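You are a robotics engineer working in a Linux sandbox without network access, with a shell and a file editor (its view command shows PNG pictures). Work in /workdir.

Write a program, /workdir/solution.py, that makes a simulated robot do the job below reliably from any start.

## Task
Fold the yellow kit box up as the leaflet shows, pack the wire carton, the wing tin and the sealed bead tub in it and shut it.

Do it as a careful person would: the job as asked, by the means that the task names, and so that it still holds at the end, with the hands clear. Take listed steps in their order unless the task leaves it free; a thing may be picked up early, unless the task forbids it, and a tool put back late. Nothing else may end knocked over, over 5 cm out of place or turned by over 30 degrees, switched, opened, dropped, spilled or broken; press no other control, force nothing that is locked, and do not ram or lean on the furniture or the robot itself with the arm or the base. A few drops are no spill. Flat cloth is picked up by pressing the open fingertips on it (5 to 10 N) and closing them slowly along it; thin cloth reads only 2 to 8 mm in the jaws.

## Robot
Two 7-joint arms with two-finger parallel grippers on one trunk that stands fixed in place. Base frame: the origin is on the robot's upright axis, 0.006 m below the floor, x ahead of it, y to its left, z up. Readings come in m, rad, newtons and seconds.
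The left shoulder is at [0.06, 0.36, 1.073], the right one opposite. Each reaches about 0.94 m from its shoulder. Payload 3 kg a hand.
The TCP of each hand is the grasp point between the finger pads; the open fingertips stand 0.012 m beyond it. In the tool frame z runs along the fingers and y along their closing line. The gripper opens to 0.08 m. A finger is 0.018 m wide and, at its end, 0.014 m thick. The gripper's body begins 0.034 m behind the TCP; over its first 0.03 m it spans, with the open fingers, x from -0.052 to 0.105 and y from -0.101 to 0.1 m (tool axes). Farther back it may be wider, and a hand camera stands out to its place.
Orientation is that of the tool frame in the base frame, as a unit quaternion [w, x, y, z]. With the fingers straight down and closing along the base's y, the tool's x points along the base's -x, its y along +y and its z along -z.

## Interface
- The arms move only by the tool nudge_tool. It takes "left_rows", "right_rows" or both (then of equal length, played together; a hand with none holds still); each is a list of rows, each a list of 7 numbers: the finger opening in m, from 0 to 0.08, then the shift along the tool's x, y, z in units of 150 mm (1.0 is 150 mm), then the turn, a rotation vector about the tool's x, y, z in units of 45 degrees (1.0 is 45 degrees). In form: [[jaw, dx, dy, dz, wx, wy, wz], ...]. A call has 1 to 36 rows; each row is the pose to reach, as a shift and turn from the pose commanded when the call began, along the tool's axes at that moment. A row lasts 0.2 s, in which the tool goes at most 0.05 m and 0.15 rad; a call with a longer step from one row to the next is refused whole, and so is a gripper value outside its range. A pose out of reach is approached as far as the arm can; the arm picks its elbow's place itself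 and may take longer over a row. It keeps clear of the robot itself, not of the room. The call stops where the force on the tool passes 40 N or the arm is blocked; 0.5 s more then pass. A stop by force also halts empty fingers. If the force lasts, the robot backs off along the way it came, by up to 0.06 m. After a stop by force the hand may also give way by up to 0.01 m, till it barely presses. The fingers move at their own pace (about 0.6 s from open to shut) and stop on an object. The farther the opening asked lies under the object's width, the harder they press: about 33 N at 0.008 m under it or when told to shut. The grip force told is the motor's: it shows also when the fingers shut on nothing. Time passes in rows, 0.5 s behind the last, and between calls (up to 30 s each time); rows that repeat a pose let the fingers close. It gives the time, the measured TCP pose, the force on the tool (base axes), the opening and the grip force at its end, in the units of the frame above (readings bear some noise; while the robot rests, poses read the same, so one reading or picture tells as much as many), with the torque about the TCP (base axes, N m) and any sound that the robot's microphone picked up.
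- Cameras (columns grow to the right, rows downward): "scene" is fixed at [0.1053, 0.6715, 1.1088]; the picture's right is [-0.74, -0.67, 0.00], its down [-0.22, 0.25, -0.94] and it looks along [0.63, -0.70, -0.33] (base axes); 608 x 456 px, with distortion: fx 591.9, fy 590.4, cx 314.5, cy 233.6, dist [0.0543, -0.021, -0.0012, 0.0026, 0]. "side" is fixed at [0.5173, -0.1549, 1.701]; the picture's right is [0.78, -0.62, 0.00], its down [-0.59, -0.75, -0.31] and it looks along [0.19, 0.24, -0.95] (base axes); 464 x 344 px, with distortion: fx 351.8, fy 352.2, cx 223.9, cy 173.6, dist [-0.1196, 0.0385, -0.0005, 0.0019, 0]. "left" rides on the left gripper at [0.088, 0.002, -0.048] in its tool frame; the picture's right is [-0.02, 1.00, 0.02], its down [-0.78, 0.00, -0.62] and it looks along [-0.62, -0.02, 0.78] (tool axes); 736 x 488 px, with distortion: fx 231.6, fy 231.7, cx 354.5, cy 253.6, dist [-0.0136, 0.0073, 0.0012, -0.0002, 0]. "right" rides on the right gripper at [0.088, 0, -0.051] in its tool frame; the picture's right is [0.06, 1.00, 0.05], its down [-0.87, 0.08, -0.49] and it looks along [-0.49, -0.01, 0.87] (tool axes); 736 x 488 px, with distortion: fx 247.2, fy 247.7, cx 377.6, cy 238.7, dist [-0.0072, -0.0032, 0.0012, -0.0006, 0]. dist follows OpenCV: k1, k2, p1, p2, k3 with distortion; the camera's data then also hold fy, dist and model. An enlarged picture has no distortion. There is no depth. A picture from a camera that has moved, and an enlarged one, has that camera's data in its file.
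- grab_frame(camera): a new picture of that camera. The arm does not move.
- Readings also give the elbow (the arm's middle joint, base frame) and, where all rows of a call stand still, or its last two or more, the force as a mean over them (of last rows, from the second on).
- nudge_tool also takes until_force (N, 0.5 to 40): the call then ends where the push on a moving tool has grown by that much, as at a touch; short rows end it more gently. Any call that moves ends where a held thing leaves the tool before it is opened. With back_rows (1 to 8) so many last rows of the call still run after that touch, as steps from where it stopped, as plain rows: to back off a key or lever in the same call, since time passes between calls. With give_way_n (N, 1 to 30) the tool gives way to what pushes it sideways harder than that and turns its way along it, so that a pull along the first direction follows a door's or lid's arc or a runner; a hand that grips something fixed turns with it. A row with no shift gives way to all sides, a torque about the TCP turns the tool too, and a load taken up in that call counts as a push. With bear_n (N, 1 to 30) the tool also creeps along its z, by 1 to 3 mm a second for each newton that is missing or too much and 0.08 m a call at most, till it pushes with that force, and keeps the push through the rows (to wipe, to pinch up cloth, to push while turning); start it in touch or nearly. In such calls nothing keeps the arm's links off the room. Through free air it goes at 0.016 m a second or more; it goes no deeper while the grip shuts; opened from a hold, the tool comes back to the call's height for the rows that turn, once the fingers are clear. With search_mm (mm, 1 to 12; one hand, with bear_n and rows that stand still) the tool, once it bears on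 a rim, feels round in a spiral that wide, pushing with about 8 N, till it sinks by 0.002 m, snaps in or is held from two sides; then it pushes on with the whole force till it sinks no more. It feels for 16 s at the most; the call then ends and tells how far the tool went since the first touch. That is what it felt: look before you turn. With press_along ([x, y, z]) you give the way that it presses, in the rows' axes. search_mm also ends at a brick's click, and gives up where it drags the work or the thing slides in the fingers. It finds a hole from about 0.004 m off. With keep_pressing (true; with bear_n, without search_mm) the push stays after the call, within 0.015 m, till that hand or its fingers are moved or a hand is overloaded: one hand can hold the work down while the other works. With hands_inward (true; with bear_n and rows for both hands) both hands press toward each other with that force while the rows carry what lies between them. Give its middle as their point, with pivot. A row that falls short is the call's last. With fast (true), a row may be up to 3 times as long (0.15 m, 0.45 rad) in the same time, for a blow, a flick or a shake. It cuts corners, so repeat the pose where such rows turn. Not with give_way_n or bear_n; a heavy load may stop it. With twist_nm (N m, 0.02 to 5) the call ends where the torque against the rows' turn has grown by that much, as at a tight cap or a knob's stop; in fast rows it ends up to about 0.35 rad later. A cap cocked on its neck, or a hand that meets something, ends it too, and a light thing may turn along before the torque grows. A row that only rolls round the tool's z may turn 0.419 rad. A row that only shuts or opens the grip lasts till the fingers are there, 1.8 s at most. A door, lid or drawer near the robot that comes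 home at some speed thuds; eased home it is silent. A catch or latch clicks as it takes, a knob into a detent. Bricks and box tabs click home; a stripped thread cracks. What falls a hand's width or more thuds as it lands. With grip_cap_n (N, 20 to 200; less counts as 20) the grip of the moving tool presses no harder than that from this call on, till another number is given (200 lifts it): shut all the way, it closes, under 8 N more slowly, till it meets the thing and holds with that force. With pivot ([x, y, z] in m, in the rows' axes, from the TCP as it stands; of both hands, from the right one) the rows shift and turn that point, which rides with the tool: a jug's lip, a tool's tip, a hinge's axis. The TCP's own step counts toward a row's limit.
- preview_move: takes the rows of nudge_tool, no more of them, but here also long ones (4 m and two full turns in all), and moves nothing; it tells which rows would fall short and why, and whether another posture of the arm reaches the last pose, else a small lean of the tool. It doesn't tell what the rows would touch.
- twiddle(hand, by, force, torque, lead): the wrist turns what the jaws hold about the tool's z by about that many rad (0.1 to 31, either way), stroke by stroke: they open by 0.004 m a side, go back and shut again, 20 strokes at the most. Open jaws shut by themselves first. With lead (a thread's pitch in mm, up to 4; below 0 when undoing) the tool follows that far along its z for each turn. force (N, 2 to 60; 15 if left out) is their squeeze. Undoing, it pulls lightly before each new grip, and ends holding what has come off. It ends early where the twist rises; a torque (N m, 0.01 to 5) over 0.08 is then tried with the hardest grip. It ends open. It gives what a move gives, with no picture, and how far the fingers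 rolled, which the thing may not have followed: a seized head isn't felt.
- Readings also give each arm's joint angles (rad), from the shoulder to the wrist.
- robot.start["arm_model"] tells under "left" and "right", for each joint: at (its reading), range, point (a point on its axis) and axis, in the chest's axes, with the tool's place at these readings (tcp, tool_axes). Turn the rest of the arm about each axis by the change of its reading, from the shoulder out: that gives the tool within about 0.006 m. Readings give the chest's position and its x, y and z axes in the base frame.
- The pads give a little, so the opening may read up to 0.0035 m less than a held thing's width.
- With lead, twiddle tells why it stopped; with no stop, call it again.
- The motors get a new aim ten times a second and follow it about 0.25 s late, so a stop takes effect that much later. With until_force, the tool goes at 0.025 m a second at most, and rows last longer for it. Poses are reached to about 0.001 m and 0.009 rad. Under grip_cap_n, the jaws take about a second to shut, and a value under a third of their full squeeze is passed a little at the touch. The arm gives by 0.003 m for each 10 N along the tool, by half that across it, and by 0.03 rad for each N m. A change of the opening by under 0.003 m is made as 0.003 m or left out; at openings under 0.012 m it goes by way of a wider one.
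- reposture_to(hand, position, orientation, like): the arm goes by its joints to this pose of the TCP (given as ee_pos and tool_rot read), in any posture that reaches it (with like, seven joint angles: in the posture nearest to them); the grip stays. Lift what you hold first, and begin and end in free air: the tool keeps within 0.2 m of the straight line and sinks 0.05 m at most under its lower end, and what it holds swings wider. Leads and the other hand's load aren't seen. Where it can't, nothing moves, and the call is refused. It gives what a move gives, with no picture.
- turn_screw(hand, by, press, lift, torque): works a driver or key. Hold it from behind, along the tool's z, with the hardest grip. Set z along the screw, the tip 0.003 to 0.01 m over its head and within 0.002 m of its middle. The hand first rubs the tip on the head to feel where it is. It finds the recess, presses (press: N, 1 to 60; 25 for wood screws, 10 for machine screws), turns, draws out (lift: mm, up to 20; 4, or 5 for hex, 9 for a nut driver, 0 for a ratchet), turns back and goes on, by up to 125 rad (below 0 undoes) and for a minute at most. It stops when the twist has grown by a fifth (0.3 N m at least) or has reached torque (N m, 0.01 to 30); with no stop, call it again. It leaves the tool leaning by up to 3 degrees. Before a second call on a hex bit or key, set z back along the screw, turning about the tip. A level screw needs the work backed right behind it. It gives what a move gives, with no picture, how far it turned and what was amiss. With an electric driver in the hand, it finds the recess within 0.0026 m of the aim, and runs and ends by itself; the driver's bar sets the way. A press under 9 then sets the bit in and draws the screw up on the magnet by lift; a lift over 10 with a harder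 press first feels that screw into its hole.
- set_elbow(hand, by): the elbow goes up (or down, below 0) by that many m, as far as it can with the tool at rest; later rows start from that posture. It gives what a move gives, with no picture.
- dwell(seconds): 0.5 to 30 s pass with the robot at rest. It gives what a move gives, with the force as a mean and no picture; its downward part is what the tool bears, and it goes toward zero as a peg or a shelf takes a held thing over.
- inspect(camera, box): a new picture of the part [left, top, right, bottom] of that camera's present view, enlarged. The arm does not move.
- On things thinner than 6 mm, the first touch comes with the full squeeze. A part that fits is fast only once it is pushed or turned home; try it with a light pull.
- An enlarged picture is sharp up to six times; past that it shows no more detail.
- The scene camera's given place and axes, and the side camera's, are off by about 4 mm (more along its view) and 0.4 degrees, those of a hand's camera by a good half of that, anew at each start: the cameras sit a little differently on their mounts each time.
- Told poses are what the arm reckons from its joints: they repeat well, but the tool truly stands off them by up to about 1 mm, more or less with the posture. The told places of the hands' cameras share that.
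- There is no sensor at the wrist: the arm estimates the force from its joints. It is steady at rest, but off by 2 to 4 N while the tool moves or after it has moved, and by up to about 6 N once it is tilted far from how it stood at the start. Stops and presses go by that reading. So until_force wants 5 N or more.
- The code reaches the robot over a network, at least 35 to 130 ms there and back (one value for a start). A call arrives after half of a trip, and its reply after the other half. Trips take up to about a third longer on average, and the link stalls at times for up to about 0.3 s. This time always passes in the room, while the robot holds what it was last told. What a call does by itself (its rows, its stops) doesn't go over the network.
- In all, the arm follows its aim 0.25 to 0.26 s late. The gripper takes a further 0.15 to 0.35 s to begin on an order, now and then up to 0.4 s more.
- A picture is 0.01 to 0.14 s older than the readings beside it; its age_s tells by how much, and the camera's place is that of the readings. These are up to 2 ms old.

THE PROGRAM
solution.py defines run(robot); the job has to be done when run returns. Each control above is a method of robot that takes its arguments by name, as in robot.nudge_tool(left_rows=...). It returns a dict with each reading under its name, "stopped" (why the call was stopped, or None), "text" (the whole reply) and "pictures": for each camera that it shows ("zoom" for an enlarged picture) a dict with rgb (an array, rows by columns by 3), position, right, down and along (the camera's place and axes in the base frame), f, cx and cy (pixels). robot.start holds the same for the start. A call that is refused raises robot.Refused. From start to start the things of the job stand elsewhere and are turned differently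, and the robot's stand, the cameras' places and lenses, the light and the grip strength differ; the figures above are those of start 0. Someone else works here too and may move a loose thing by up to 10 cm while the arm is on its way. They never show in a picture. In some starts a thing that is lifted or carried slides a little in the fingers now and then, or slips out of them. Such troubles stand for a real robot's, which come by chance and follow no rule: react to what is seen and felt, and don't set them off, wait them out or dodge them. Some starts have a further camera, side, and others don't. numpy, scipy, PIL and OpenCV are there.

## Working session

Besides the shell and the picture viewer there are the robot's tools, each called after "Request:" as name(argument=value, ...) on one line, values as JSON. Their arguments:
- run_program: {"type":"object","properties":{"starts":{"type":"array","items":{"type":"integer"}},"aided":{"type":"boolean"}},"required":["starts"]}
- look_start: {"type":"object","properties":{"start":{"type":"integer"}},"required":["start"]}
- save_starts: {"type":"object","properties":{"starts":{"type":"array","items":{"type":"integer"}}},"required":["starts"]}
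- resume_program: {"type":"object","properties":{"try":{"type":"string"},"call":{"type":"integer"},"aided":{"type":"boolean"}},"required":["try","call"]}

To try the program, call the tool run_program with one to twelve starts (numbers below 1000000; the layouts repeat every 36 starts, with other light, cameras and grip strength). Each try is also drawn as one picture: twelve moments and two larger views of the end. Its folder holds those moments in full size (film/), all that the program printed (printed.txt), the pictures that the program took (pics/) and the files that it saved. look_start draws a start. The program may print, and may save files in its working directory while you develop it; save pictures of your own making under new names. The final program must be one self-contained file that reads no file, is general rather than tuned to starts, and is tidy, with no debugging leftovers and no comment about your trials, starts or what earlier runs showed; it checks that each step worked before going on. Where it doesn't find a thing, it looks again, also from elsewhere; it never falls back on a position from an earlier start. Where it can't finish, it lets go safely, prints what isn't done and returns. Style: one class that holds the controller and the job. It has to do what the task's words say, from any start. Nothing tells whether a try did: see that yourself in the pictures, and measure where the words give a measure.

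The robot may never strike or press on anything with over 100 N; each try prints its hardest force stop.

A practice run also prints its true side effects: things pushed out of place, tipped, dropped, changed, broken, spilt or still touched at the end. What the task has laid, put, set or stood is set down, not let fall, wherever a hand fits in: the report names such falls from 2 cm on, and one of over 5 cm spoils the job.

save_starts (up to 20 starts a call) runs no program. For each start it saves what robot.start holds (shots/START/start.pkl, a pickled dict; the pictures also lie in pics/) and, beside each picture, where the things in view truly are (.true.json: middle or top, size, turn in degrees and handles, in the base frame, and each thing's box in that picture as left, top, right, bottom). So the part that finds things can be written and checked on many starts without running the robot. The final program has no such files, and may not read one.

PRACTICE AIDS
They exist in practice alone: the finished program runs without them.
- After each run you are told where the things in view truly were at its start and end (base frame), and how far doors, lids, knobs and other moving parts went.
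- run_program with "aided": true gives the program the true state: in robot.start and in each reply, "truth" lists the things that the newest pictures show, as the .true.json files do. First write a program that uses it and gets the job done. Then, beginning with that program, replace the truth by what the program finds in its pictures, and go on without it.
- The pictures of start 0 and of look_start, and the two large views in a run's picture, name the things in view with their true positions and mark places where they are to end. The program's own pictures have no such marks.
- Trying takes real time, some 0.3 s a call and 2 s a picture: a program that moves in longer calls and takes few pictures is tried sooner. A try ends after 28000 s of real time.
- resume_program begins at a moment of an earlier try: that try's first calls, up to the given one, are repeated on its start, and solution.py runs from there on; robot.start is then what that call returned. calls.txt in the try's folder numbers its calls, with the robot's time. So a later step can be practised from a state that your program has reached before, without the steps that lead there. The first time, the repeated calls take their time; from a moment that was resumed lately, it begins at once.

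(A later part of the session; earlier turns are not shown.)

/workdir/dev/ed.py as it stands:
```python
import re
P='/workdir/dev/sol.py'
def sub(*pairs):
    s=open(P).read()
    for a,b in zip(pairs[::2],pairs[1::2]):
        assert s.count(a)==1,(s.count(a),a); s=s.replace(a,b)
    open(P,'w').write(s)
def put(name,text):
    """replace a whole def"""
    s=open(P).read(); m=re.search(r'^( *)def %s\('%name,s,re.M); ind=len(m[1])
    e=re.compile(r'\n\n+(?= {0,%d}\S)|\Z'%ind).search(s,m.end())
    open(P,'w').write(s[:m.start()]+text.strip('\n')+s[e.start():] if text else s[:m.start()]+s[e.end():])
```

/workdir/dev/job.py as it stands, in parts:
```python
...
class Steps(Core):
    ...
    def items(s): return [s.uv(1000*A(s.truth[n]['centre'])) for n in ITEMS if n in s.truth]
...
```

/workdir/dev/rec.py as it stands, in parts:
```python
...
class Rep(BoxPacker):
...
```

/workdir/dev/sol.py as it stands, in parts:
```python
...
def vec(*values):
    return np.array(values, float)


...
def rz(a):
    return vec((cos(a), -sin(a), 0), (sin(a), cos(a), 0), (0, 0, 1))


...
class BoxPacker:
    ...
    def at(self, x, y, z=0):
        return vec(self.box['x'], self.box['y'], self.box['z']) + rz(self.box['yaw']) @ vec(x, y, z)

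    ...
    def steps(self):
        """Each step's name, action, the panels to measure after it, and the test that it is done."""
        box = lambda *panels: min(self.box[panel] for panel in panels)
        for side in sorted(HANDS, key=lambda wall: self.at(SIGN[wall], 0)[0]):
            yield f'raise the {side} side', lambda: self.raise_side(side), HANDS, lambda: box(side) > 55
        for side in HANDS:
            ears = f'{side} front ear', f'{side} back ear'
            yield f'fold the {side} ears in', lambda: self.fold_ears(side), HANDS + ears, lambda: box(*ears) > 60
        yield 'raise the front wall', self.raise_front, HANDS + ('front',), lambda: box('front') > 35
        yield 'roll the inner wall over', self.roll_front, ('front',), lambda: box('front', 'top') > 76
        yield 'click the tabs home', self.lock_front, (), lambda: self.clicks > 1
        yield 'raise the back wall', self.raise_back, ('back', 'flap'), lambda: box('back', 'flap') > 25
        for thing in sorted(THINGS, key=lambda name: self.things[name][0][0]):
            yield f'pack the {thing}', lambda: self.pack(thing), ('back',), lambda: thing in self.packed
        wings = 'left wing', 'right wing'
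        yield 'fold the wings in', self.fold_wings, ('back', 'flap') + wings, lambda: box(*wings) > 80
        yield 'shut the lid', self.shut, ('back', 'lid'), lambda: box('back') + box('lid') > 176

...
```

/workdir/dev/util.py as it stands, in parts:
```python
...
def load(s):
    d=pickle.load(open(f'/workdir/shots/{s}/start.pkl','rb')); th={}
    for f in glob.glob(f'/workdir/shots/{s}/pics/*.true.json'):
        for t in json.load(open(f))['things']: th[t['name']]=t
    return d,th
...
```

```bash
cd /workdir/dev && python3 - <<'E'
from ed import *
sub("self.shut, ('back', 'lid'),","self.shut, ('back', 'lid', 'flap'),")
E
cd ..; cp dev/sol.py dev/sol_066.py; dev/B
```

```text
(no output)
```

Request:
run_program(starts=[4,5,7,9,10,11], aided=true)

```text
start 4: the program ran to its end; ended at 699 s after 347 calls; force stops 2, the hardest at 46 N; side effects: none; picture: runs/066_start4/film.png
truly, at the start (base frame, m): yellow kit box middle [0.712, 0.112, 0.746], turned 26.0 degrees; wire carton middle [0.738, -0.16, 0.754], turned -65.0 degrees; yellow kit box inside top [0.711, 0.114, 0.748], turned 26.0 degrees; wing tin middle [0.862, -0.097, 0.753], turned -153.0 degrees; sealed bead tub middle [0.613, -0.128, 0.756], turned -113.0 degrees; yellow kit box lid middle [0.633, 0.278, 0.746], turned to 0.0 degrees (shut 90.0, open 0.0); yellow kit box left lid wing middle [0.552, 0.242, 0.746], turned to 0.0 degrees (shut 90.0, open 0.0); yellow kit box back wall middle [0.671, 0.197, 0.746], turned to -0.0 degrees (shut 90.0, open 0.0); yellow kit box left back ear middle [0.582, 0.154, 0.746], turned to 0.0 degrees (shut 90.0, open 0.0); yellow kit box lid flap middle [0.597, 0.354, 0.746], turned to 0.0 degrees (shut 90.0, open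 0.0); yellow kit box right lid wing middle [0.712, 0.318, 0.746], turned to 0.0 degrees (shut 90.0, open 0.0); yellow kit box right back ear middle [0.761, 0.239, 0.746], turned to 0.0 degrees (shut 90.0, open 0.0); yellow kit box left side middle [0.623, 0.069, 0.746], turned to -0.0 degrees (shut 90.0, open 0.0); round punch middle [0.667, -0.233, 0.773], turned -85.0 degrees; guide plate middle [0.653, -0.392, 0.752], turned -89.0 degrees; round punch middle [0.709, -0.229, 0.773], turned -85.0 degrees
truly, at the end (base frame, m): yellow kit box middle [0.604, 0.066, 0.746], turned -31.0 degrees; wire carton middle [0.738, -0.16, 0.754], turned -65.0 degrees; yellow kit box inside top [0.605, 0.067, 0.748], turned -31.0 degrees; wing tin middle [0.862, -0.097, 0.753], turned -153.0 degrees; sealed bead tub middle [0.613, -0.128, 0.756], turned -113.0 degrees; yellow kit box left lid wing middle [0.625, 0.271, 0.746], turned to 0.3 degrees (shut 90.0, open 0.0); yellow kit box left back ear middle [0.589, 0.152, 0.774], turned to 96.0 degrees (shut 90.0, open 0.0); round punch middle [0.667, -0.233, 0.773], turned -85.0 degrees; guide plate middle [0.653, -0.392, 0.752], turned -89.0 degrees; yellow kit box left side middle [0.534, 0.109, 0.768], turned to 74.9 degrees (shut 90.0, open 0.0); yellow kit box lid middle [0.699, 0.222, 0.746], turned to 0.0 degrees (shut 90.0, open 0.0); yellow kit box lid flap middle [0.743, 0.294, 0.746], turned to 0.2 degrees (shut 90.0, open 0.0); round punch middle [0.709, -0.229, 0.773], turned -85.0 degrees; yellow kit box back wall middle [0.653, 0.146, 0.746], turned to -0.0 degrees (shut 90.0, open 0.0); round punch middle [0.752, -0.225, 0.773], turned -85.0 degrees; yellow kit box inner wall middle [0.559, -0.008, 0.808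], turned to 1.4 degrees (shut 90.0, open 0.0)
truly, parts that move: yellow kit box lid turns from 90 (shut) to 0 (open) degrees: 0 at the start, -0.3 to 1 on the way, 0 at the end; yellow kit box left lid wing turns from 90 (shut) to 0 (open) degrees: 0 at the start, -0.1 to 0.3 on the way, 0.3 at the end; yellow kit box back wall turns from 90 (shut) to 0 (open) degrees: -0 at the start, -1.7 to 1.3 on the way, -0 at the end; yellow kit box left back ear turns from 90 (shut) to 0 (open) degrees: 0 at the start, 0 to 161.6 on the way, 96 at the end; yellow kit box lid flap turns from 90 (shut) to 0 (open) degrees: 0 at the start, 0 to 0.2 on the way, 0.2 at the end; yellow kit box right lid wing turns from 90 (shut) to 0 (open) degrees: 0 at the start, 0 to 0.4 on the way, 0.2 at the end; yellow kit box right back ear turns from 90 (shut) to 0 (open) degrees: 0 at the start, -4.7 to 164.3 on the way, 97.5 at the end; yellow kit box left side turns from 90 (shut) to 0 (open) degrees: -0 at the start, -0 to 125.9 on the way, 74.9 at the end
Not done: roll the inner wall over, and all after it (stopped in row 9 (right hand): the force on the tool passed its limit at 41 N (the readings are from after the stop); the commanded pose is now the measured one).

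start 5: the program ran to its end; ended at 858 s after 470 calls; force stops 0; side effects: none; picture: runs/066_start5/film.png
truly, at the start (base frame, m): yellow kit box middle [0.653, 0.149, 0.739], turned 12.0 degrees; wire carton middle [0.735, -0.094, 0.746], turned 13.0 degrees; yellow kit box inside top [0.653, 0.151, 0.741], turned 12.0 degrees; wing tin middle [0.598, -0.074, 0.746], turned 166.0 degrees; sealed bead tub middle [0.807, -0.101, 0.747], turned 13.0 degrees; round punch middle [0.614, -0.191, 0.769], turned -87.0 degrees; yellow kit box left lid wing middle [0.527, 0.312, 0.739], turned to 0.0 degrees (shut 90.0, open 0.0); yellow kit box lid middle [0.615, 0.328, 0.739], turned to 0.0 degrees (shut 90.0, open 0.0); yellow kit box left back ear middle [0.537, 0.22, 0.739], turned to 0.0 degrees (shut 90.0, open 0.0); yellow kit box back wall middle [0.634, 0.241, 0.739], turned to -0.0 degrees (shut 90.0, open 0.0); round punch middle [0.663, -0.189, 0.769], turned -87.0 degrees; yellow kit box lid flap middle [0.597, 0.411, 0.739], turned to 0.0 degrees (shut 90.0, open 0.0); yellow kit box right lid wing middle [0.701, 0.35, 0.739], turned to 0.0 degrees (shut 90.0, open 0.0); yellow kit box left side middle [0.556, 0.128, 0.739], turned to 0.0 degrees (shut 90.0, open 0.0); round punch middle [0.711, -0.187, 0.769], turned -87.0 degrees; yellow kit box right back ear middle [0.73, 0.262, 0.739], turned to 0.0 degrees (shut 90.0, open 0.0)
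truly, at the end (base frame, m): yellow kit box middle [0.654, 0.149, 0.739], turned 12.0 degrees; wire carton middle [0.735, -0.094, 0.746], turned 13.0 degrees; yellow kit box inside top [0.653, 0.151, 0.741], turned 12.0 degrees; wing tin middle [0.598, -0.074, 0.746], turned 166.0 degrees; sealed bead tub middle [0.807, -0.101, 0.747], turned 13.0 degrees; round punch middle [0.614, -0.191, 0.769], turned -87.0 degrees; yellow kit box left lid wing middle [0.527, 0.312, 0.739], turned to 0.0 degrees (shut 90.0, open 0.0); yellow kit box lid flap middle [0.597, 0.411, 0.739], turned to 0.0 degrees (shut 90.0, open 0.0); round punch middle [0.663, -0.189, 0.769], turned -87.0 degrees; yellow kit box lid middle [0.615, 0.328, 0.739], turned to -0.0 degrees (shut 90.0, open 0.0); guide plate middle [0.628, -0.353, 0.745], turned -73.0 degrees; round punch middle [0.711, -0.187, 0.769], turned -87.0 degrees; yellow kit box left back ear middle [0.537, 0.22, 0.739], turned to 0.0 degrees (shut 90.0, open 0.0); yellow kit box right lid wing middle [0.701, 0.35, 0.739], turned to 0.0 degrees (shut 90.0, open 0.0); yellow kit box back wall middle [0.634, 0.241, 0.739], turned to 0.0 degrees (shut 90.0, open 0.0); punch stand middle [0.736, -0.185, 0.746], turned -87.0 degrees
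truly, parts that move: yellow kit box left lid wing turns from 90 (shut) to 0 (open) degrees: 0 at the start, 0 to 0 on the way, 0 at the end; yellow kit box lid turns from 90 (shut) to 0 (open) degrees: 0 at the start, 0 to 0 on the way, -0 at the end; yellow kit box left back ear turns from 90 (shut) to 0 (open) degrees: 0 at the start, 0 to 0 on the way, 0 at the end; yellow kit box back wall turns from 90 (shut) to 0 (open) degrees: -0 at the start, -0 to -0 on the way, 0 at the end; yellow kit box lid flap turns from 90 (shut) to 0 (open) degrees: 0 at the start, 0 to 0 on the way, 0 at the end; yellow kit box right lid wing turns from 90 (shut) to 0 (open) degrees: 0 at the start, 0 to 0 on the way, 0 at the end; yellow kit box left side turns from 90 (shut) to 0 (open) degrees: 0 at the start, 0 to 0 on the way, 0 at the end; yellow kit box right back ear turns from 90 (shut) to 0 (open) degrees: 0 at the start, 0 to 0 on the way, 0 at the end
Not done: raise the left side, and all after it (the blank does not follow the fingers).

start 7: the program ran to its end; ended at 1151 s after 583 calls; force stops 1, the hardest at 40 N; side effects: none; picture: runs/066_start7/film.png
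truly, at the start (base frame, m): yellow kit box middle [0.724, 0.073, 0.733], turned 9.0 degrees; wire carton middle [0.694, -0.166, 0.74], turned 124.0 degrees; yellow kit box inside top [0.723, 0.075, 0.734], turned 9.0 degrees; wing tin middle [0.602, -0.154, 0.739], turned 43.0 degrees; sealed bead tub middle [0.566, -0.049, 0.741], turned 20.0 degrees; round punch middle [0.577, -0.23, 0.759], turned -95.0 degrees; round punch middle [0.62, -0.234, 0.759], turned -95.0 degrees; round punch middle [0.662, -0.237, 0.759], turned -95.0 degrees; round punch middle [0.705, -0.241, 0.759], turned -95.0 degrees; punch stand middle [0.684, -0.239, 0.739], turned -95.0 degrees; round punch middle [0.748, -0.244, 0.759], turned -95.0 degrees; cutter die middle [0.655, -0.389, 0.757], turned -75.0 degrees; round punch middle [0.79, -0.248, 0.759], turned -95.0 degrees; guide plate middle [0.561, -0.443, 0.739], turned -83.0 degrees; yellow kit box left lid wing middle [0.608, 0.244, 0.733], turned to 0.0 degrees (shut 90.0, open 0.0); yellow kit box left front ear middle [0.641, -0.037, 0.733], turned to 0.0 degrees (shut 90.0, open 0.0)
truly, at the end (base frame, m): yellow kit box middle [0.617, 0.031, 0.733], turned 61.0 degrees; yellow kit box inside top [0.616, 0.032, 0.734], turned 61.0 degrees; yellow kit box right side middle [0.654, 0.099, 0.755], turned to 89.3 degrees (shut 90.0, open 0.0); yellow kit box right lid wing middle [0.647, 0.095, 0.76], turned to 95.2 degrees (shut 90.0, open 0.0); yellow kit box right back ear middle [0.582, 0.109, 0.756], turned to 89.4 degrees (shut 90.0, open 0.0); yellow kit box lid middle [0.611, 0.035, 0.777], turned to 93.6 degrees (shut 90.0, open 0.0); yellow kit box wall top middle [0.678, -0.001, 0.778], turned to 82.4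 degrees (shut 90.0, open 0.0); yellow kit box lid flap middle [0.67, 0.003, 0.758], turned to 86.0 degrees (shut 90.0, open 0.0); yellow kit box inner wall middle [0.674, 0.0, 0.756], turned to 96.6 degrees (shut 90.0, open 0.0); yellow kit box front wall middle [0.681, -0.003, 0.755], turned to 89.4 degrees (shut 90.0, open 0.0); yellow kit box back wall middle [0.554, 0.066, 0.755], turned to 87.3 degrees (shut 90.0, open 0.0); yellow kit box left lid wing middle [0.58, -0.028, 0.76], turned to 94.8 degrees (shut 90.0, open 0.0); yellow kit box left side middle [0.581, -0.036, 0.755], turned to 89.7 degrees (shut 90.0, open 0.0); box leaflet middle [0.948, 0.129, 0.864], turned -88.0 degrees; round punch middle [0.577, -0.23, 0.759], turned -95.0 degrees; round punch middle [0.62, -0.234, 0.759], turned -95.0 degrees
truly, parts that move: yellow kit box left lid wing turns from 90 (shut) to 0 (open) degrees: 0 at the start, -1.2 to 160.1 on the way, 94.8 at the end; yellow kit box left front ear turns from 90 (shut) to 0 (open) degrees: 0 at the start, 0 to 144.3 on the way, 89.6 at the end; yellow kit box left back ear turns from 90 (shut) to 0 (open) degrees: 0 at the start, 0 to 157.2 on the way, 89.4 at the end; yellow kit box lid turns from 90 (shut) to 0 (open) degrees: -0 at the start, -2.4 to 93.6 on the way, 93.6 at the end; yellow kit box back wall turns from 90 (shut) to 0 (open) degrees: 0 at the start, -2 to 90.7 on the way, 87.3 at the end; yellow kit box left side turns from 90 (shut) to 0 (open) degrees: -0 at the start, -0 to 119.7 on the way, 89.7 at the end; yellow kit box right side turns from 90 (shut) to 0 (open) degrees: -0 at the start, -0 to 134.7 on the way, 89.3 at the end; yellow kit box right back ear turns from 90 (shut) to 0 (open) degrees: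 0 at the start, -0.4 to 160.5 on the way, 89.4 at the end

start 9: the program ran to its end; ended at 856 s after 446 calls; force stops 0; side effects: none; picture: runs/066_start9/film.png
truly, at the start (base frame, m): yellow kit box middle [0.67, 0.113, 0.744], turned 28.0 degrees; wire carton middle [0.778, -0.162, 0.752], turned -167.0 degrees; yellow kit box inside top [0.669, 0.115, 0.746], turned 28.0 degrees; wing tin middle [0.572, -0.126, 0.751], turned -108.0 degrees; sealed bead tub middle [0.71, -0.147, 0.754], turned 173.0 degrees; yellow kit box lid middle [0.583, 0.275, 0.744], turned to -0.0 degrees (shut 90.0, open 0.0); yellow kit box back wall middle [0.626, 0.196, 0.744], turned to -0.0 degrees (shut 90.0, open 0.0); round punch middle [0.586, -0.235, 0.774], turned -89.0 degrees; yellow kit box right lid wing middle [0.66, 0.319, 0.744], turned to 0.0 degrees (shut 90.0, open 0.0); yellow kit box left lid wing middle [0.504, 0.235, 0.744], turned to 0.0 degrees (shut 90.0, open 0.0); round punch middle [0.634, -0.235, 0.774], turned -89.0 degrees; yellow kit box right back ear middle [0.713, 0.243, 0.744], turned to 0.0 degrees (shut 90.0, open 0.0); yellow kit box left back ear middle [0.539, 0.149, 0.744], turned to 0.0 degrees (shut 90.0, open 0.0); yellow kit box lid flap middle [0.543, 0.349, 0.744], turned to 0.0 degrees (shut 90.0, open 0.0); round punch middle [0.682, -0.234, 0.774], turned -89.0 degrees; round punch middle [0.729, -0.234, 0.774], turned -89.0 degrees
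truly, at the end (base frame, m): yellow kit box middle [0.617, 0.03, 0.744], turned 66.0 degrees; wire carton middle [0.778, -0.162, 0.752], turned -167.0 degrees; yellow kit box inside top [0.615, 0.03, 0.746], turned 66.0 degrees; wing tin middle [0.654, 0.042, 0.754], turned 156.0 degrees; sealed bead tub middle [0.71, -0.147, 0.754], turned 173.0 degrees; yellow kit box right lid wing middle [0.507, 0.177, 0.817], turned to 0.2 degrees (shut 90.0, open 0.0); yellow kit box lid flap middle [0.424, 0.117, 0.875], turned to 46.1 degrees (shut 90.0, open 0.0); round punch middle [0.586, -0.235, 0.774], turned -89.0 degrees; yellow kit box lid middle [0.472, 0.095, 0.815], turned to 0.1 degrees (shut 90.0, open 0.0); round punch middle [0.634, -0.235, 0.774], turned -89.0 degrees; guide plate middle [0.592, -0.434, 0.75], turned -78.0 degrees; round punch middle [0.682, -0.234, 0.774], turned -89.0 degrees; yellow kit box right back ear middle [0.578, 0.103, 0.767], turned to 96.5 degrees (shut 90.0, open 0.0); cutter die middle [0.697, -0.388, 0.767], turned -69.0 degrees; yellow kit box right side middle [0.648, 0.1, 0.767], turned to 89.1 degrees (shut 90.0, open 0.0); yellow kit box back wall middle [0.535, 0.066, 0.759], turned to 38.9 degrees (shut 90.0, open 0.0)
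truly, parts that move: yellow kit box lid turns from 90 (shut) to 0 (open) degrees: -0 at the start, -3 to 12.5 on the way, 0.1 at the end; yellow kit box back wall turns from 90 (shut) to 0 (open) degrees: -0 at the start, -1.9 to 40.1 on the way, 38.9 at the end; yellow kit box right lid wing turns from 90 (shut) to 0 (open) degrees: 0 at the start, 0 to 0.2 on the way, 0.2 at the end; yellow kit box left lid wing turns from 90 (shut) to 0 (open) degrees: 0 at the start, 0 to 0.1 on the way, 0 at the end; yellow kit box right back ear turns from 90 (shut) to 0 (open) degrees: 0 at the start, -1.1 to 162.7 on the way, 96.5 at the end; yellow kit box left back ear turns from 90 (shut) to 0 (open) degrees: 0 at the start, 0 to 158.8 on the way, 94.3 at the end; yellow kit box lid flap turns from 90 (shut) to 0 (open) degrees: 0 at the start, -3.2 to 50.6 on the way, 46.1 at the end; yellow kit box left side turns from 90 (shut) to 0 (open) degrees: 0 at the start, 0 to 120.8 on the way, 90.6 at the end
Not done: pack the bead tub, and all after it (the fingers met something at the bead tub).

start 10: the program ran to its end; ended at 1150 s after 581 calls; force stops 1, the hardest at 40 N; side effects: none; picture: runs/066_start10/film.png
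truly, at the start (base frame, m): yellow kit box middle [0.68, 0.112, 0.736], turned -1.0 degrees; wire carton middle [0.808, -0.057, 0.744], turned -169.0 degrees; yellow kit box inside top [0.68, 0.114, 0.737], turned -1.0 degrees; wing tin middle [0.708, -0.164, 0.744], turned 136.0 degrees; sealed bead tub middle [0.6, -0.116, 0.745], turned -11.0 degrees; yellow kit box left back ear middle [0.583, 0.208, 0.736], turned to 0.0 degrees (shut 90.0, open 0.0); yellow kit box back wall middle [0.682, 0.206, 0.736], turned to -0.0 degrees (shut 90.0, open 0.0); yellow kit box left side middle [0.581, 0.114, 0.736], turned to -0.0 degrees (shut 90.0, open 0.0); round punch middle [0.643, -0.253, 0.762], turned -85.0 degrees; yellow kit box left lid wing middle [0.595, 0.3, 0.736], turned to 0.0 degrees (shut 90.0, open 0.0); yellow kit box lid middle [0.683, 0.295, 0.736], turned to 0.0 degrees (shut 90.0, open 0.0); round punch middle [0.686, -0.25, 0.762], turned -85.0 degrees; guide plate middle [0.654, -0.405, 0.742], turned -108.0 degrees; yellow kit box right back ear middle [0.781, 0.204, 0.736], turned to 0.0 degrees (shut 90.0, open 0.0); round punch middle [0.728, -0.246, 0.762], turned -85.0 degrees; yellow kit box right side middle [0.779, 0.11, 0.736], turned to -0.0 degrees (shut 90.0, open 0.0)
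truly, at the end (base frame, m): yellow kit box middle [0.617, 0.024, 0.736], turned 61.0 degrees; yellow kit box inside top [0.616, 0.025, 0.737], turned 61.0 degrees; yellow kit box right side middle [0.654, 0.091, 0.759], turned to 89.5 degrees (shut 90.0, open 0.0); yellow kit box right lid wing middle [0.647, 0.089, 0.762], turned to 93.9 degrees (shut 90.0, open 0.0); yellow kit box lid middle [0.611, 0.028, 0.779], turned to 94.4 degrees (shut 90.0, open 0.0); yellow kit box wall top middle [0.677, -0.009, 0.781], turned to 85.5 degrees (shut 90.0, open 0.0); yellow kit box lid flap middle [0.67, -0.005, 0.759], turned to 85.2 degrees (shut 90.0, open 0.0); yellow kit box inner wall middle [0.674, -0.007, 0.759], turned to 93.5 degrees (shut 90.0, open 0.0); yellow kit box front wall middle [0.68, -0.01, 0.759], turned to 89.4 degrees (shut 90.0, open 0.0); yellow kit box back wall middle [0.554, 0.059, 0.759], turned to 87.3 degrees (shut 90.0, open 0.0); yellow kit box left lid wing middle [0.579, -0.035, 0.762], turned to 94.4 degrees (shut 90.0, open 0.0); yellow kit box left back ear middle [0.533, 0.013, 0.758], turned to 89.4 degrees (shut 90.0, open 0.0); yellow kit box left side middle [0.58, -0.042, 0.759], turned to 90.9 degrees (shut 90.0, open 0.0); round punch middle [0.643, -0.253, 0.762], turned -85.0 degrees; round punch middle [0.686, -0.25, 0.762], turned -85.0 degrees; guide plate middle [0.654, -0.405, 0.742], turned -108.0 degrees
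truly, parts that move: yellow kit box left back ear turns from 90 (shut) to 0 (open) degrees: 0 at the start, 0 to 157.8 on the way, 89.4 at the end; yellow kit box back wall turns from 90 (shut) to 0 (open) degrees: -0 at the start, -1.8 to 90.7 on the way, 87.3 at the end; yellow kit box left side turns from 90 (shut) to 0 (open) degrees: -0 at the start, -0 to 120.1 on the way, 90.9 at the end; yellow kit box left lid wing turns from 90 (shut) to 0 (open) degrees: 0 at the start, -0.9 to 160.4 on the way, 94.4 at the end; yellow kit box lid turns from 90 (shut) to 0 (open) degrees: 0 at the start, -2.4 to 94.4 on the way, 94.4 at the end; yellow kit box right back ear turns from 90 (shut) to 0 (open) degrees: 0 at the start, -1.2 to 160.4 on the way, 89.5 at the end; yellow kit box right side turns from 90 (shut) to 0 (open) degrees: -0 at the start, -0 to 135.3 on the way, 89.5 at the end; yellow kit box right lid wing turns from 90 (shut) to 0 (open) degrees: 0 at the start, 0 to 164.5 on the way, 93.9 at the end

start 11: the program ran to its end; ended at 1011 s after 554 calls; force stops 0; side effects: none; picture: runs/066_start11/film.png
truly, at the start (base frame, m): yellow kit box middle [0.707, 0.1, 0.747], turned 5.0 degrees; wire carton middle [0.788, -0.16, 0.754], turned 170.0 degrees; yellow kit box inside top [0.707, 0.101, 0.749], turned 5.0 degrees; wing tin middle [0.584, -0.142, 0.754], turned 83.0 degrees; sealed bead tub middle [0.717, -0.126, 0.756], turned 153.0 degrees; round punch middle [0.6, -0.243, 0.774], turned -91.0 degrees; round punch middle [0.644, -0.243, 0.774], turned -91.0 degrees; yellow kit box left back ear middle [0.601, 0.185, 0.747], turned to 0.0 degrees (shut 90.0, open 0.0); round punch middle [0.688, -0.244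, 0.774], turned -91.0 degrees; yellow kit box left side middle [0.608, 0.091, 0.747], turned to -0.0 degrees (shut 90.0, open 0.0); yellow kit box left lid wing middle [0.603, 0.277, 0.747], turned to 0.0 degrees (shut 90.0, open 0.0); round punch middle [0.732, -0.244, 0.774], turned -91.0 degrees; punch stand middle [0.71, -0.244, 0.753], turned -91.0 degrees; yellow kit box left front ear middle [0.617, -0.005, 0.747], turned to -0.0 degrees (shut 90.0, open 0.0); yellow kit box back wall middle [0.699, 0.194, 0.747], turned to -0.0 degrees (shut 90.0, open 0.0); guide plate middle [0.608, -0.428, 0.752], turned -86.0 degrees
truly, at the end (base frame, m): yellow kit box middle [0.623, 0.029, 0.747], turned 71.0 degrees; wire carton middle [0.61, -0.011, 0.757], turned -110.0 degrees; yellow kit box inside top [0.621, 0.03, 0.749], turned 71.0 degrees; wing tin middle [0.651, 0.037, 0.757], turned 71.0 degrees; sealed bead tub middle [0.598, 0.064, 0.759], turned 10.0 degrees; yellow kit box right lid wing middle [0.501, 0.166, 0.819], turned to 0.2 degrees (shut 90.0, open 0.0); yellow kit box lid flap middle [0.424, 0.099, 0.878], turned to 45.8 degrees (shut 90.0, open 0.0); round punch middle [0.6, -0.243, 0.774], turned -91.0 degrees; yellow kit box lid middle [0.473, 0.082, 0.818], turned to 0.4 degrees (shut 90.0, open 0.0); round punch middle [0.644, -0.243, 0.774], turned -91.0 degrees; guide plate middle [0.608, -0.428, 0.752], turned -86.0 degrees; round punch middle [0.688, -0.244, 0.774], turned -91.0 degrees; yellow kit box right back ear middle [0.578, 0.099, 0.77], turned to 96.4 degrees (shut 90.0, open 0.0); yellow kit box right side middle [0.648, 0.102, 0.77], turned to 89.1 degrees (shut 90.0, open 0.0); round punch middle [0.732, -0.244, 0.774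], turned -91.0 degrees; punch stand middle [0.71, -0.244, 0.753], turned -91.0 degrees
truly, parts that move: yellow kit box left back ear turns from 90 (shut) to 0 (open) degrees: 0 at the start, 0 to 157.8 on the way, 93.7 at the end; yellow kit box left side turns from 90 (shut) to 0 (open) degrees: -0 at the start, -0 to 120.9 on the way, 90.1 at the end; yellow kit box left lid wing turns from 90 (shut) to 0 (open) degrees: 0 at the start, -1.2 to 0.2 on the way, -0.8 at the end; yellow kit box left front ear turns from 90 (shut) to 0 (open) degrees: -0 at the start, -0 to 134.1 on the way, 89.6 at the end; yellow kit box back wall turns from 90 (shut) to 0 (open) degrees: -0 at the start, -1.8 to 50.2 on the way, 38.9 at the end; yellow kit box right side turns from 90 (shut) to 0 (open) degrees: -0 at the start, -0 to 135.7 on the way, 89.1 at the end; yellow kit box right back ear turns from 90 (shut) to 0 (open) degrees: 0 at the start, -1.7 to 162.2 on the way, 96.4 at the end; yellow kit box front wall turns from 90 (shut) to 0 (open) degrees: -0 at the start, -0.3 to 90.8 on the way, 89.4 at the end
Not done: fold the wings in, and all after it (the left hand has no proper grip: its jaws are 45.6 mm apart).
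```

```bash
cd /workdir; dev/S '066*' | cut -c1-230
```

```text
# 066_start10
 29 spot carton [1.7 0.1] -0 [3. 3.] tin [-0.8 -2. ] -1 [2. 2.] tub [-5.  -0.8] 11 [-7. -2.]
== 115 t=244 fold the left ears in
 148 look 524,81,-88 err 3.1 -0.7 0.1 le=66/67 lbe=98/94 lfe=82/86 ri=70/70
== 258 t=549 click the tabs home
 ! 263 lock_front:713 go r F20 o0.0 e9 heard: click, click
== 367 t=750 pack the wing tin
 ! 389 pack:861 go r F3 o38.5 g16 e4 touch
== 399 t=799 pack the wire carton
 ! 421 pack:861 go r F3 o47.3 g18 e7 touch
== 431 t=848 fold the wings in
 ! 439 fold_wings:736 bring_for_lid l F4 o39.5 e6 passed its limit at 40 N
 SETBACK 439 ['fold_wings:736', 'bring_for_lid:770'] passed its limit at 40 N
 ! 491 fold_wings:760 go l F5 o15.7 e2 the held thing left the tool
 ! 502 fold_wings:760 go r F3 o21.3 e3 the held thing left the tool
== 519 t=1018 shut the lid
 ! 540 shut:877 swing_lid r F25 o0.0 e10
END 579 t=1150
  x=617 y=24 z=734 ya=61 lbe=89 ba=87 le=91 lw=94 li=94 rbe=90 ri=90 rw=94 lfe=90 fr=89 to=86 rfe=90 in=94 fl=85
# 066_start11
== 104 t=224 fold the left ears in
 ! 123 fold_ears:651 go l F1 o0.0 e24 the arm was blocked (arm near the other arm)
 SETBACK 123 ['fold_ears:651', 'go:287'] the arm was blocked (arm near the other arm)
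== 202 t=433 roll the inner wall over
 247 look 569,34,-41 err 1.4 0.8 -0.1 fr=88/90 lfe=66/90
== 247 t=512 click the tabs home
 ! 252 lock_front:713 go r F18 o0.0 e8 heard: click, click
 261 look 569,33,-41 err 0.9 0.3 -0.3 lfe=66/90
== 261 t=540 raise the back wall
 277 look 572,31,26 err -1.1 1.8 -0.1 lfe=66/90
 305 look 571,30,26 err -1.1 1.3 -0.1 ba=40/39 fl=46/46 lfe=66/90
== 305 t=631 pack the wing tin
 321 look 614,30,66 err -2.1 1.3 -0.5 lfe=66/90
 ! 338 pack:856 carry l F2 o25.9 e1 the held thing left the tool
 SETBACK 339 ['pack:856', 'carry:840'] the left hand has no proper grip: its jaws are 0.0 mm apart
 351 look 614,30,66 err -2.1 1.3 -0.5 ba=40/38 lfe=66/90
 386 look 615,30,66 err -2.1 0.3 -0.3 ba=38/38 lfe=66/90
== 386 t=748 pack the bead tub
 ! 414 pack:861 go r F1 o38.9 g18 e4 touch
 424 look 615,30,66 err -2.1 0.3 -0.5 ba=38/38 lfe=66/90
== 424 t=808 pack the wire carton
 ! 459 pack:861 go r F2 o42.9 g19 e10 touch
 469 look 616,31,66 err -1.1 0.8 -0.5 ba=38/38 lfe=66/90
== 469 t=868 fold the wings in
 SETBACK 481 ['fold_wings:751', 'check_grip:358'] the left hand has no proper grip: its jaws are 40.0 mm apart
 495 look 617,30,67 err -1.6 0.3 0.1 ba=38/39 fl=46/46 lw=2/-1 lfe=66/90 rw=6/0
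 SETBACK 507 ['fold_wings:751', 'check_grip:358'] the left hand has no proper grip: its jaws are 40.8 mm apart
 521 look 619,30,69 err -2.1 0.3 -0.1 ba=40/39 fl=46/46 lw=0/-1 lfe=66/90 rw=2/0
 SETBACK 533 ['fold_wings:751', 'check_grip:358'] the left hand has no proper grip: its jaws are 45.6 mm apart
 547 look 620,29,70 err -2.6 -0.2 -0.9 ba=40/39 fl=46/46 lw=0/-1 lfe=66/90 rw=2/0
END 552 t=1011
  x=623 y=29 z=746 ya=71 lbe=94 le=90 lfe=90 ba=39 ri=89 rbe=96 fr=89 to=83 rfe=90 in=96 fl=46
# 066_start4
== 202 t=456 roll the inner wall over
 ! 229 roll_front:697 go r F39 o33.1 e17
 ! 234 roll_front:700 go r F7 o35.7 e36 passed its limit at 46 N
 SETBACK 234 ['roll_front:700', 'go:287'] passed its limit at 46 N
 246 look 641,99,-27 err -1.8 0.5 -0.5 fr=54/53 in=41/2
 262 look 608,36,-35 err -3.3 -1.0 -0.5 in=41/2 le=78/75
 ! 274 roll_front:697 go r F2 o35.7 e0 the held thing left the tool
 ! 275 roll_front:698 release l F3 o12.6 e0 the held thing left the tool
 SETBACK 282 ['roll_front:704', 'check_grip:358'] the right hand has no proper grip: its jaws are 30.6 mm apart
 294 look 593,64,-36 err -2.3 2.0 -0.7 fr=42/51 in=41/1
 310 look 608,38,-35 err -2.3 1.5 -0.3 in=41/1 le=80/75
 ! 327 roll_front:700 go r F1 o35.6 e20 the held thing left the tool
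 ! 328 roll_front:701 go r F6 o35.2 g28 e22 passed its limit at 41 N
 SETBACK 328 ['roll_front:701', 'go:287'] passed its limit at 41 N
 340 look 601,68,-32 err -2.8 2.5 -1.5 fr=51/53 in=41/1
END 345 t=699
  x=604 y=66 z=745 ya=-31 lbe=96 rbe=98 le=75 ri=82 fr=53 to=62 rfe=88 lfe=90
# 066_start5
== 31 t=60 raise the left side
 SETBACK 164 ['raise_side:624', 'drag_to_edge:576'] the blank does not follow the fingers
 SETBACK 307 ['raise_side:624', 'drag_to_edge:576'] the blank does not follow the fingers
 SETBACK 451 ['raise_side:624', 'drag_to_edge:576'] the blank does not follow the fingers
END 468 t=858
  x=654 y=149 z=738 ya=12
# 066_start7
== 261 t=553 click the tabs home
 ! 266 lock_front:713 go r F14 o0.0 e7 heard: click, click
== 319 t=673 pack the bead tub
 335 look 614,99,66 err -3.4 0.3 0.0
 339 spot
 370 look 614,100,66 err -3.4 0.8 0.0 ba=42/39
== 370 t=753 pack the wing tin
 ! 374 pack:843 bring_for_lid l F1 o40.0 e2 passed its limit at 40 N
 SETBACK 374 ['pack:843', 'bring_for_lid:770'] passed its limit at 40 N
== 521 t=1017 shut the lid
 581 look 616,31,61 err -0.9 0.3 0.2 ba=87/87 li=105/94 fl=86/86
END 581 t=1151
  x=617 y=31 z=731 ya=61 lw=95 lfe=90 lbe=89 li=94 ba=87 le=90 ri=89 rbe=89 fr=89 to=82 rfe=90 in=97 fl=86 rw=95
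# 066_start9
== 247 t=531 click the tabs home
 ! 252 lock_front:713 go r F20 o0.0 e9 heard: click, click
== 355 t=729 pack the bead tub
 ! 371 pack:845 go r F4 o59.0 e2 touch
 SETBACK 371 ['pack:846'] the fingers met something at the bead tub
 ! 399 pack:845 go r F4 o58.0 e2 touch
 SETBACK 399 ['pack:846'] the fingers met something at the bead tub
 ! 427 pack:845 go r F2 o59.0 e2 touch
 SETBACK 427 ['pack:846'] the fingers met something at the bead tub
END 444 t=856
  x=617 y=30 z=743 ya=66 ba=39 rbe=96 lbe=94 fl=46 le=91 ri=89 fr=89 to=85 lfe=90 rfe=90 in=94
```

```bash
cd /workdir && head -12 runs/066_start5/log.txt | cut -c1-200; dev/F 066_start5 9 16 q | cut -c1-200; dev/F 066_start5 33 36 q| cut -c1-200; for s in 4 7 9 10 11; do grep -m1 -n 'survey.*changed' runs/066_start$s/full.txt | cut -c1-70; done; python3 - <<'E'
import pickle,glob
for d in sorted(glob.glob('/workdir/runs/06[16]_start*')+glob.glob('/workdir/runs/05[57]_start*')):
    f=sorted(glob.glob(d+'/look_*.pkl'))
    a=pickle.load(open(f[0],'rb')); b=pickle.load(open(f[1],'rb'))
    print(d[-11:], 'vision z err %.1f touch z err %.1f'%(a['after']['box']['z']-a['true']['z'], b['after']['box']['z']-b['true']['z']))
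E
```

```text
 6 look 652,151,12 err -0.5 2.0 0.2 3.1
 ! 10 survey:1043 survey l F2 o0.0 e20 stopped in row 15 (left hand): the force on the tool changed by as much as was asked; the commanded pose now l
 17 look 653,151,12 err -1.0 2.0 0.2
 28 spot carton [ 0. -0.] -0 [2. 3.] tub [-0.8 -0.5] -13 [0. 0.]
 31 spot carton [ 0.  -0.1] -0 [3. 4.] tin [ 0.3 -0.6] -0 [-2. -2.] tub [-0.8 -1.5] 32 [-0. -0.]
 edge 540 2.8 mount [-0.3  2.1  0.5] lane [537.  78.]
== 31 t=60 raise the left side
 43 look 654,151,12 err -0.5 2.0 0.4
 54 look 654,150,12 err -0.5 1.5 0.4
 65 look 654,151,12 err -0.5 2.0 0.4
 76 look 654,150,12 err -0.5 1.5 0.4
 87 look 654,150,12 err -0.5 1.5 0.4
9 ('left', [0.32, 0.67, 0.02, 1.89, -0.02, 0.58, -0.52], [653.0, 151.0, 789.0], [-1.3, -1.2, 0.5])
10 ('left', [0.32, 0.75, 0.02, 1.86, -0.02, 0.53, -0.52], [653.0, 150.0, 753.0], [0.6, -1.5, 0.7])
11 ('left', [0.32, 0.64, 0.02, 1.9, -0.02, 0.61, -0.52], [652.0, 151.0, 802.0], [-0.2, -0.7, -1.2])
12 ('left', [0.26, 0.32, 0.03, 1.98, -0.01, 0.84, -2.64], [644.0, 190.0, 948.0], [-0.4, -1.3, 0.2])
13 ('left', [0.26, 0.32, 0.03, 1.98, -0.01, 0.84, -2.64], [644.0, 190.0, 948.0], [-0.3, -1.3, 0.2])
14
15 ('left', [0.3, 0.32, -0.02, 1.98, 0.0, 0.84, 0.49], [644.0, 190.0, 948.0], [0.8, -1.2, 1.1])
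16 ('left', [0.3, 0.32, -0.02, 1.98, 0.0, 0.85, 0.49], [644.0, 190.0, 947.0], [1.1, -1.1, 1.0])
33 ('left', [0.24, 0.65, 0.02, 1.86, -0.02, 0.63, -0.6], [675.0, 194.0, 806.0], [-1.6, -0.5, 0.8])
34 ('left', [0.24, 0.73, 0.02, 1.84, -0.02, 0.57, -0.6], [675.0, 195.0, 767.0], [-0.1, -1.2, -0.4])
35 ('left', [0.27, 0.56, 0.03, 2.16, -0.03, 0.42, -0.55], [591.0, 194.0, 773.0], [-1.1, -1.3, -0.9])
36 ('right', [0.27, -0.18, -0.04, 2.49, -0.01, 0.82, -0.81], [500.0, -255.0, 992.0], [1.1, 1.1, 0.0])
11:11 survey:1043 survey l F2 o0.0 e31 stopped in row 10 (left hand): 
11:11 survey:1043 survey l F2 o0.0 e23 stopped in row 13 (left hand): 
11:11 survey:1043 survey l F3 o0.0 e25 stopped in row 13 (left hand): 
11:11 survey:1043 survey l F2 o0.0 e25 stopped in row 12 (left hand): 
11:11 survey:1043 survey l F1 o0.0 e24 stopped in row 13 (left hand): 
/055_start0 vision z err -1.1 touch z err 0.6
055_start15 vision z err -3.5 touch z err 0.3
055_start16 vision z err 0.6 touch z err -0.7
/055_start6 vision z err -4.4 touch z err -0.1
/055_start8 vision z err 1.2 touch z err 0.6
/057_start0 vision z err -1.1 touch z err 0.5
057_start16 vision z err 0.6 touch z err -0.8
/057_start6 vision z err -4.4 touch z err 0.1
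/057_start8 vision z err 1.2 touch z err 0.7
/061_start1 vision z err -5.1 touch z err 0.0
061_start16 vision z err 0.6 touch z err -0.5
/061_start2 vision z err -0.9 touch z err 0.3
/061_start3 vision z err -1.9 touch z err 0.1
/061_start6 vision z err -4.4 touch z err 0.0
/061_start8 vision z err 1.2 touch z err 0.7
066_start10 vision z err -0.6 touch z err -0.6
066_start11 vision z err -0.8 touch z err -0.8
/066_start4 vision z err -7.6 touch z err -7.6
/066_start5 vision z err 3.1 touch z err 3.1
/066_start7 vision z err 0.7 touch z err 0.6
/066_start9 vision z err -1.8 touch z err -1.8
```

```bash
cd /workdir && dev/F 066_start4 150 236 | grep '=' | cut -c1-130; grep ' look ' runs/066_start4/log.txt | sed -n 8,16p | cut -c1-150
```

```text
150 fold_ears:645 go l F2 o2.9 g28 e1  le=70
154 fold_ears:650 go r F3 o0.0 e1  rbe=118
155 fold_ears:651 go r F5 o0.0 e1  x=548 rbe=162 ri=76
157 fold_ears:653 go r F2 o0.0 e1  rbe=98
161 fold_ears:650 go r F2 o0.0 e1  x=553 ri=84 rfe=125
162 fold_ears:651 go r F1 o0.0 e1  ri=78 rfe=150
164 fold_ears:653 go r F1 o0.0 e1  ri=74 rfe=88
180 raise_front:672 hold l F2 o2.9 g28 e0  y=32 le=80
181 raise_front:672 go l F2 o2.9 g28 e1  le=87
186 raise_front:675 grip r F3 o2.9 g28 e0  fr=-8 to=3 in=4
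187 raise_front:676 crease r F11 o2.9 g28 e4  x=557 z=739 ti=5 fr=92 to=9 rfe=94 lfe=110
189 raise_front:676 crease r F2 o2.9 g28 e0  x=554 fr=57 to=3 rfe=88 lfe=90
190 raise_front:677 release r F4 o29.9 e0  fr=52 in=1
194 raise_front:679 release l F1 o29.9 e3  z=744 ti=0 le=75
207 roll_front:684 bring l F2 o2.9 g28 e1  le=80
208 roll_front:684 bring l F2 o2.9 g28 e1  le=88
209 roll_front:684 bring l F2 o2.9 g28 e1  x=611 y=37 ya=-35
210 roll_front:684 bring l F2 o29.9 e1  le=75
223 roll_front:685 hold l F2 o2.9 g28 e0  le=80
224 roll_front:685 go l F1 o2.9 g28 e0  le=87
228 roll_front:695 go r F16 o34.3 e7  x=616 y=41 ya=-31 ri=87 fr=91 to=77 rfe=108 lfe=106 in=12
230 roll_front:698 release l F2 o30.2 e1  le=92 ri=92 to=89
 137 look 551,28,-87 err -0.0 0.2 0.1 le=68/69 lbe=98/96 lfe=90/90 ri=69/70
 175 look 551,30,-86 err 0.5 -0.8 -0.5 le=68/70 ri=75/74 rbe=94/98 rfe=88/88
 202 look 554,30,-86 err -0.0 0.2 -0.3 fr=52/51 le=75/75 ri=74/74
 218 look 611,36,-35 err 0.2 -0.5 0.3 le=75/75
 246 look 641,99,-27 err -1.8 0.5 -0.5 fr=54/53 in=41/2
 262 look 608,36,-35 err -3.3 -1.0 -0.5 in=41/2 le=78/75
 294 look 593,64,-36 err -2.3 2.0 -0.7 fr=42/51 in=41/1
 310 look 608,38,-35 err -2.3 1.5 -0.3 in=41/1 le=80/75
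 340 look 601,68,-32 err -2.8 2.5 -1.5 fr=51/53 in=41/1
```

```bash
cd /workdir && grep -n "for f, heights, last" dev/sol_061.py dev/sol_057.py; dev/F 066_start11 105 128 | cut -c1-150;  dev/F 066_start11 120 123 q | cut -c1-200; dev/F 066_start11 109 111 q | cut -c1-200; grep ' look ' runs/066_start11/log.txt | sed -n 7,9p | cut -c1-150; for r in 061_start{1,2,3,6,8,16} 066_start{4,7,9,10}; do grep -E 'fold_ears.* go l .*lfe=1[3-5]' runs/$r/full.txt | tail -1 | cut -c1-90; done
```

```text
105 fold_ears:640 park l F1 o79.7  
106 fold_ears:641 hold r F2 o39.7 e0  
107 fold_ears:641 hold r F2 o39.7  
108 fold_ears:641 hold r F2 o39.7 e0  
109 fold_ears:641 hold r F2 o39.7 e0  
110 fold_ears:641 hold r F2 o2.7 g34 e0  z=743 ri=80
111 fold_ears:645 go r F3 o2.7 g34 e1  ri=70
112 fold_ears:649 move l F2 o0.0 e1  
113 fold_ears:649 move l F2 o0.0  x=511
114 fold_ears:649 move l F2 o0.0 e1  
115 fold_ears:650 go l F4 o0.0 e0  lbe=113 le=77
116 fold_ears:651 go l F2 o0.0 e0  lbe=158 le=63
117 fold_ears:652 wait   
118 fold_ears:653 go l F1 o0.0 e1  lbe=94
119 fold_ears:649 move l F1 o0.0 e0  
120 fold_ears:649 move l F2 o0.0  
121 fold_ears:649 move l F1 o0.0 e1  
122 fold_ears:650 go l F2 o0.0 e1  le=85 lfe=119
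123 fold_ears:651 go l F1 o0.0 e24 row 1 the arm was blocked (arm near the other arm)
124 let_go:375 release l F1 o35.9 e0  le=75 lfe=134
125 let_go:375 release l F2 o35.9 e1  le=64 lfe=69
126 let_go:375 release r F2 o38.9 e1  
127 let_go:375 release r F3 o38.9 e1  
128 let_go:378 park l F2 o35.9 e1  
120 ('left', [0.58, 0.03, 0.05, 2.79, 0.55, 0.19, -1.49], [395.0, 145.0, 852.0], [1.1, -1.2, -0.4])
121 ('left', [0.38, 0.38, 0.34, 2.63, 1.18, -0.04, -2.09], [394.0, 145.0, 769.0], [-0.7, -0.3, -0.9])
122 ('left', [0.68, 0.41, 0.04, 2.49, 0.71, 0.1, -1.57], [442.0, 74.0, 781.0], [-0.3, -0.4, -1.6])
123 ('left', [0.68, 0.41, 0.04, 2.49, 0.71, 0.1, -1.57], [442.0, 74.0, 782.0], [-0.1, -0.3, -1.0])
109 ('right', [0.54, 0.51, 0.09, 2.29, 0.39, 0.26, 0.26], [499.0, -50.0, 776.0], [0.4, 1.5, 1.6])
110 ('right', [0.53, 0.51, 0.09, 2.29, 0.4, 0.26, 0.26], [499.0, -51.0, 776.0], [0.8, 1.1, 0.8])
111 ('right', [0.23, 0.54, 0.38, 2.31, 0.66, 0.17, -0.08], [498.0, -55.0, 775.0], [0.6, 2.2, 1.1])
 104 look 511,31,-91 err 0.9 -0.2 -0.5 le=68/71 ri=70/71
 137 look 513,32,-93 err 1.9 1.3 -0.7 le=66/64 lbe=98/94 lfe=66/69 ri=67/70
 175 look 514,32,-91 err 0.9 -0.2 -0.5 le=68/70 ri=80/81 rbe=88/97 rfe=87/89
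200 fold_ears:631 go l F2 o0.0 e0  le=69 lfe=147
125 fold_ears:631 go l F1 o0.0 e1  lfe=146 le=68
115 fold_ears:631 go l F3 o0.0 e1  le=69 lfe=148
153 fold_ears:631 go l F1 o0.0 e1  le=67 lfe=150
143 fold_ears:631 go l F2 o0.0 e0  le=69 lfe=146
134 fold_ears:631 go l F2 o0.0 e1  le=70 lfe=148
123 fold_ears:651 go l F3 o0.0 e0  le=69 lfe=152
137 fold_ears:651 go l F2 o0.0 e0  lfe=144 le=69
123 fold_ears:651 go l F3 o0.0 e0  le=69 lfe=147
134 fold_ears:651 go l F3 o0.0 e0  le=69 lfe=146
```

```bash
cd /workdir && dev/F 066_start7 371 378 | cut -c1-150; dev/F 066_start7 373 374 q | cut -c1-200; grep -A3 '^ *374' runs/066_start7/calls.txt | cut -c1-300 | head -3; dev/F 066_start10 436 441 | cut -c1-150;  dev/F 066_start10 438 439 q | cut -c1-200; python3 - <<'E'
import sys; sys.path.insert(0,'/workdir/dev')
from rec import *
for f in ('066_start7/look_370','066_start10/look_431'):
    r=Rep(f'/workdir/runs/{f}.pkl','after')
    print(r.box['x'],r.box['y'],r.box['z'],r.box['yaw'],r.box['right'],[(k[-6:],((1e3*vec(*o['centre'])-r.at(0,0))@rz(r.box['yaw'])).round(),(1e3*vec(*o['size'])).round()) for k,o in r.items.items() if k[-3:] in('tub','tin','ton')])
E
```

```text
371 pack:843 bring_for_lid l F1 o40.0 e0  
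372 pack:843 bring_for_lid l F2 o40.0  
373 pack:843 bring_for_lid l F2 o40.0 e1  
374 pack:843 bring_for_lid l F1 o40.0 e2 row 3 passed its limit at 40 N 
375 let_go:375 release r F2 o79.8 e0  
376 let_go:375 release r F2 o79.8 e1  ba=37
377 let_go:375 release l F1 o75.9 e0  
378 let_go:375 release l F2 o75.9 e1  
373 ('left', [0.3, 0.64, 0.02, 1.89, -0.02, 0.62, -0.09], [659.0, 163.0, 803.0], [0.1, -1.6, 1.7])
374 ('left', [0.3, 0.72, 0.02, 1.86, -0.02, 0.56, -0.09], [659.0, 164.0, 766.0], [1.0, -0.2, -0.1])
374 761.0 s nudge_tool
375 762.2 s nudge_tool
376 763.1 s nudge_tool
436 fold_wings:736 bring_for_lid l F3 o39.5 e0  
437 fold_wings:736 bring_for_lid l F1 o39.5  
438 fold_wings:736 bring_for_lid l F3 o39.5 e0  
439 fold_wings:736 bring_for_lid l F4 o39.5 e6 row 3 passed its limit at 40 N 
440 let_go:375 release r F2 o80.1 e0  
441 let_go:375 release r F3 o80.1 e1  
438 ('left', [0.31, 0.65, 0.02, 1.87, -0.01, 0.62, -0.09], [661.0, 153.0, 805.0], [0.9, -1.5, 2.0])
439 ('left', [0.31, 0.72, 0.02, 1.85, -0.02, 0.57, -0.09], [661.0, 153.0, 771.0], [-1.4, -3.2, 1.8])
613.6486575908134 99.765483814268 731.6000959293001 65.99999999999999 90 [('carton', array([-210., -182.,    8.]), array([46., 46., 18.])), ('ng tin', array([-237.,  -93.,    7.]), array([48., 33., 16.])), ('ad tub', array([ 25., -28.,  12.]), array([43., 43., 19.]))]
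615.7678777027459 89.11090378207882 733.4000000000001 65.60000000000001 90 [('carton', array([-35.,  -2.,  14.]), array([48., 48., 19.])), ('ng tin', array([26., 30., 14.]), array([56., 38., 18.])), ('ad tub', array([ 24., -28.,  15.]), array([45., 45., 21.]))]
```

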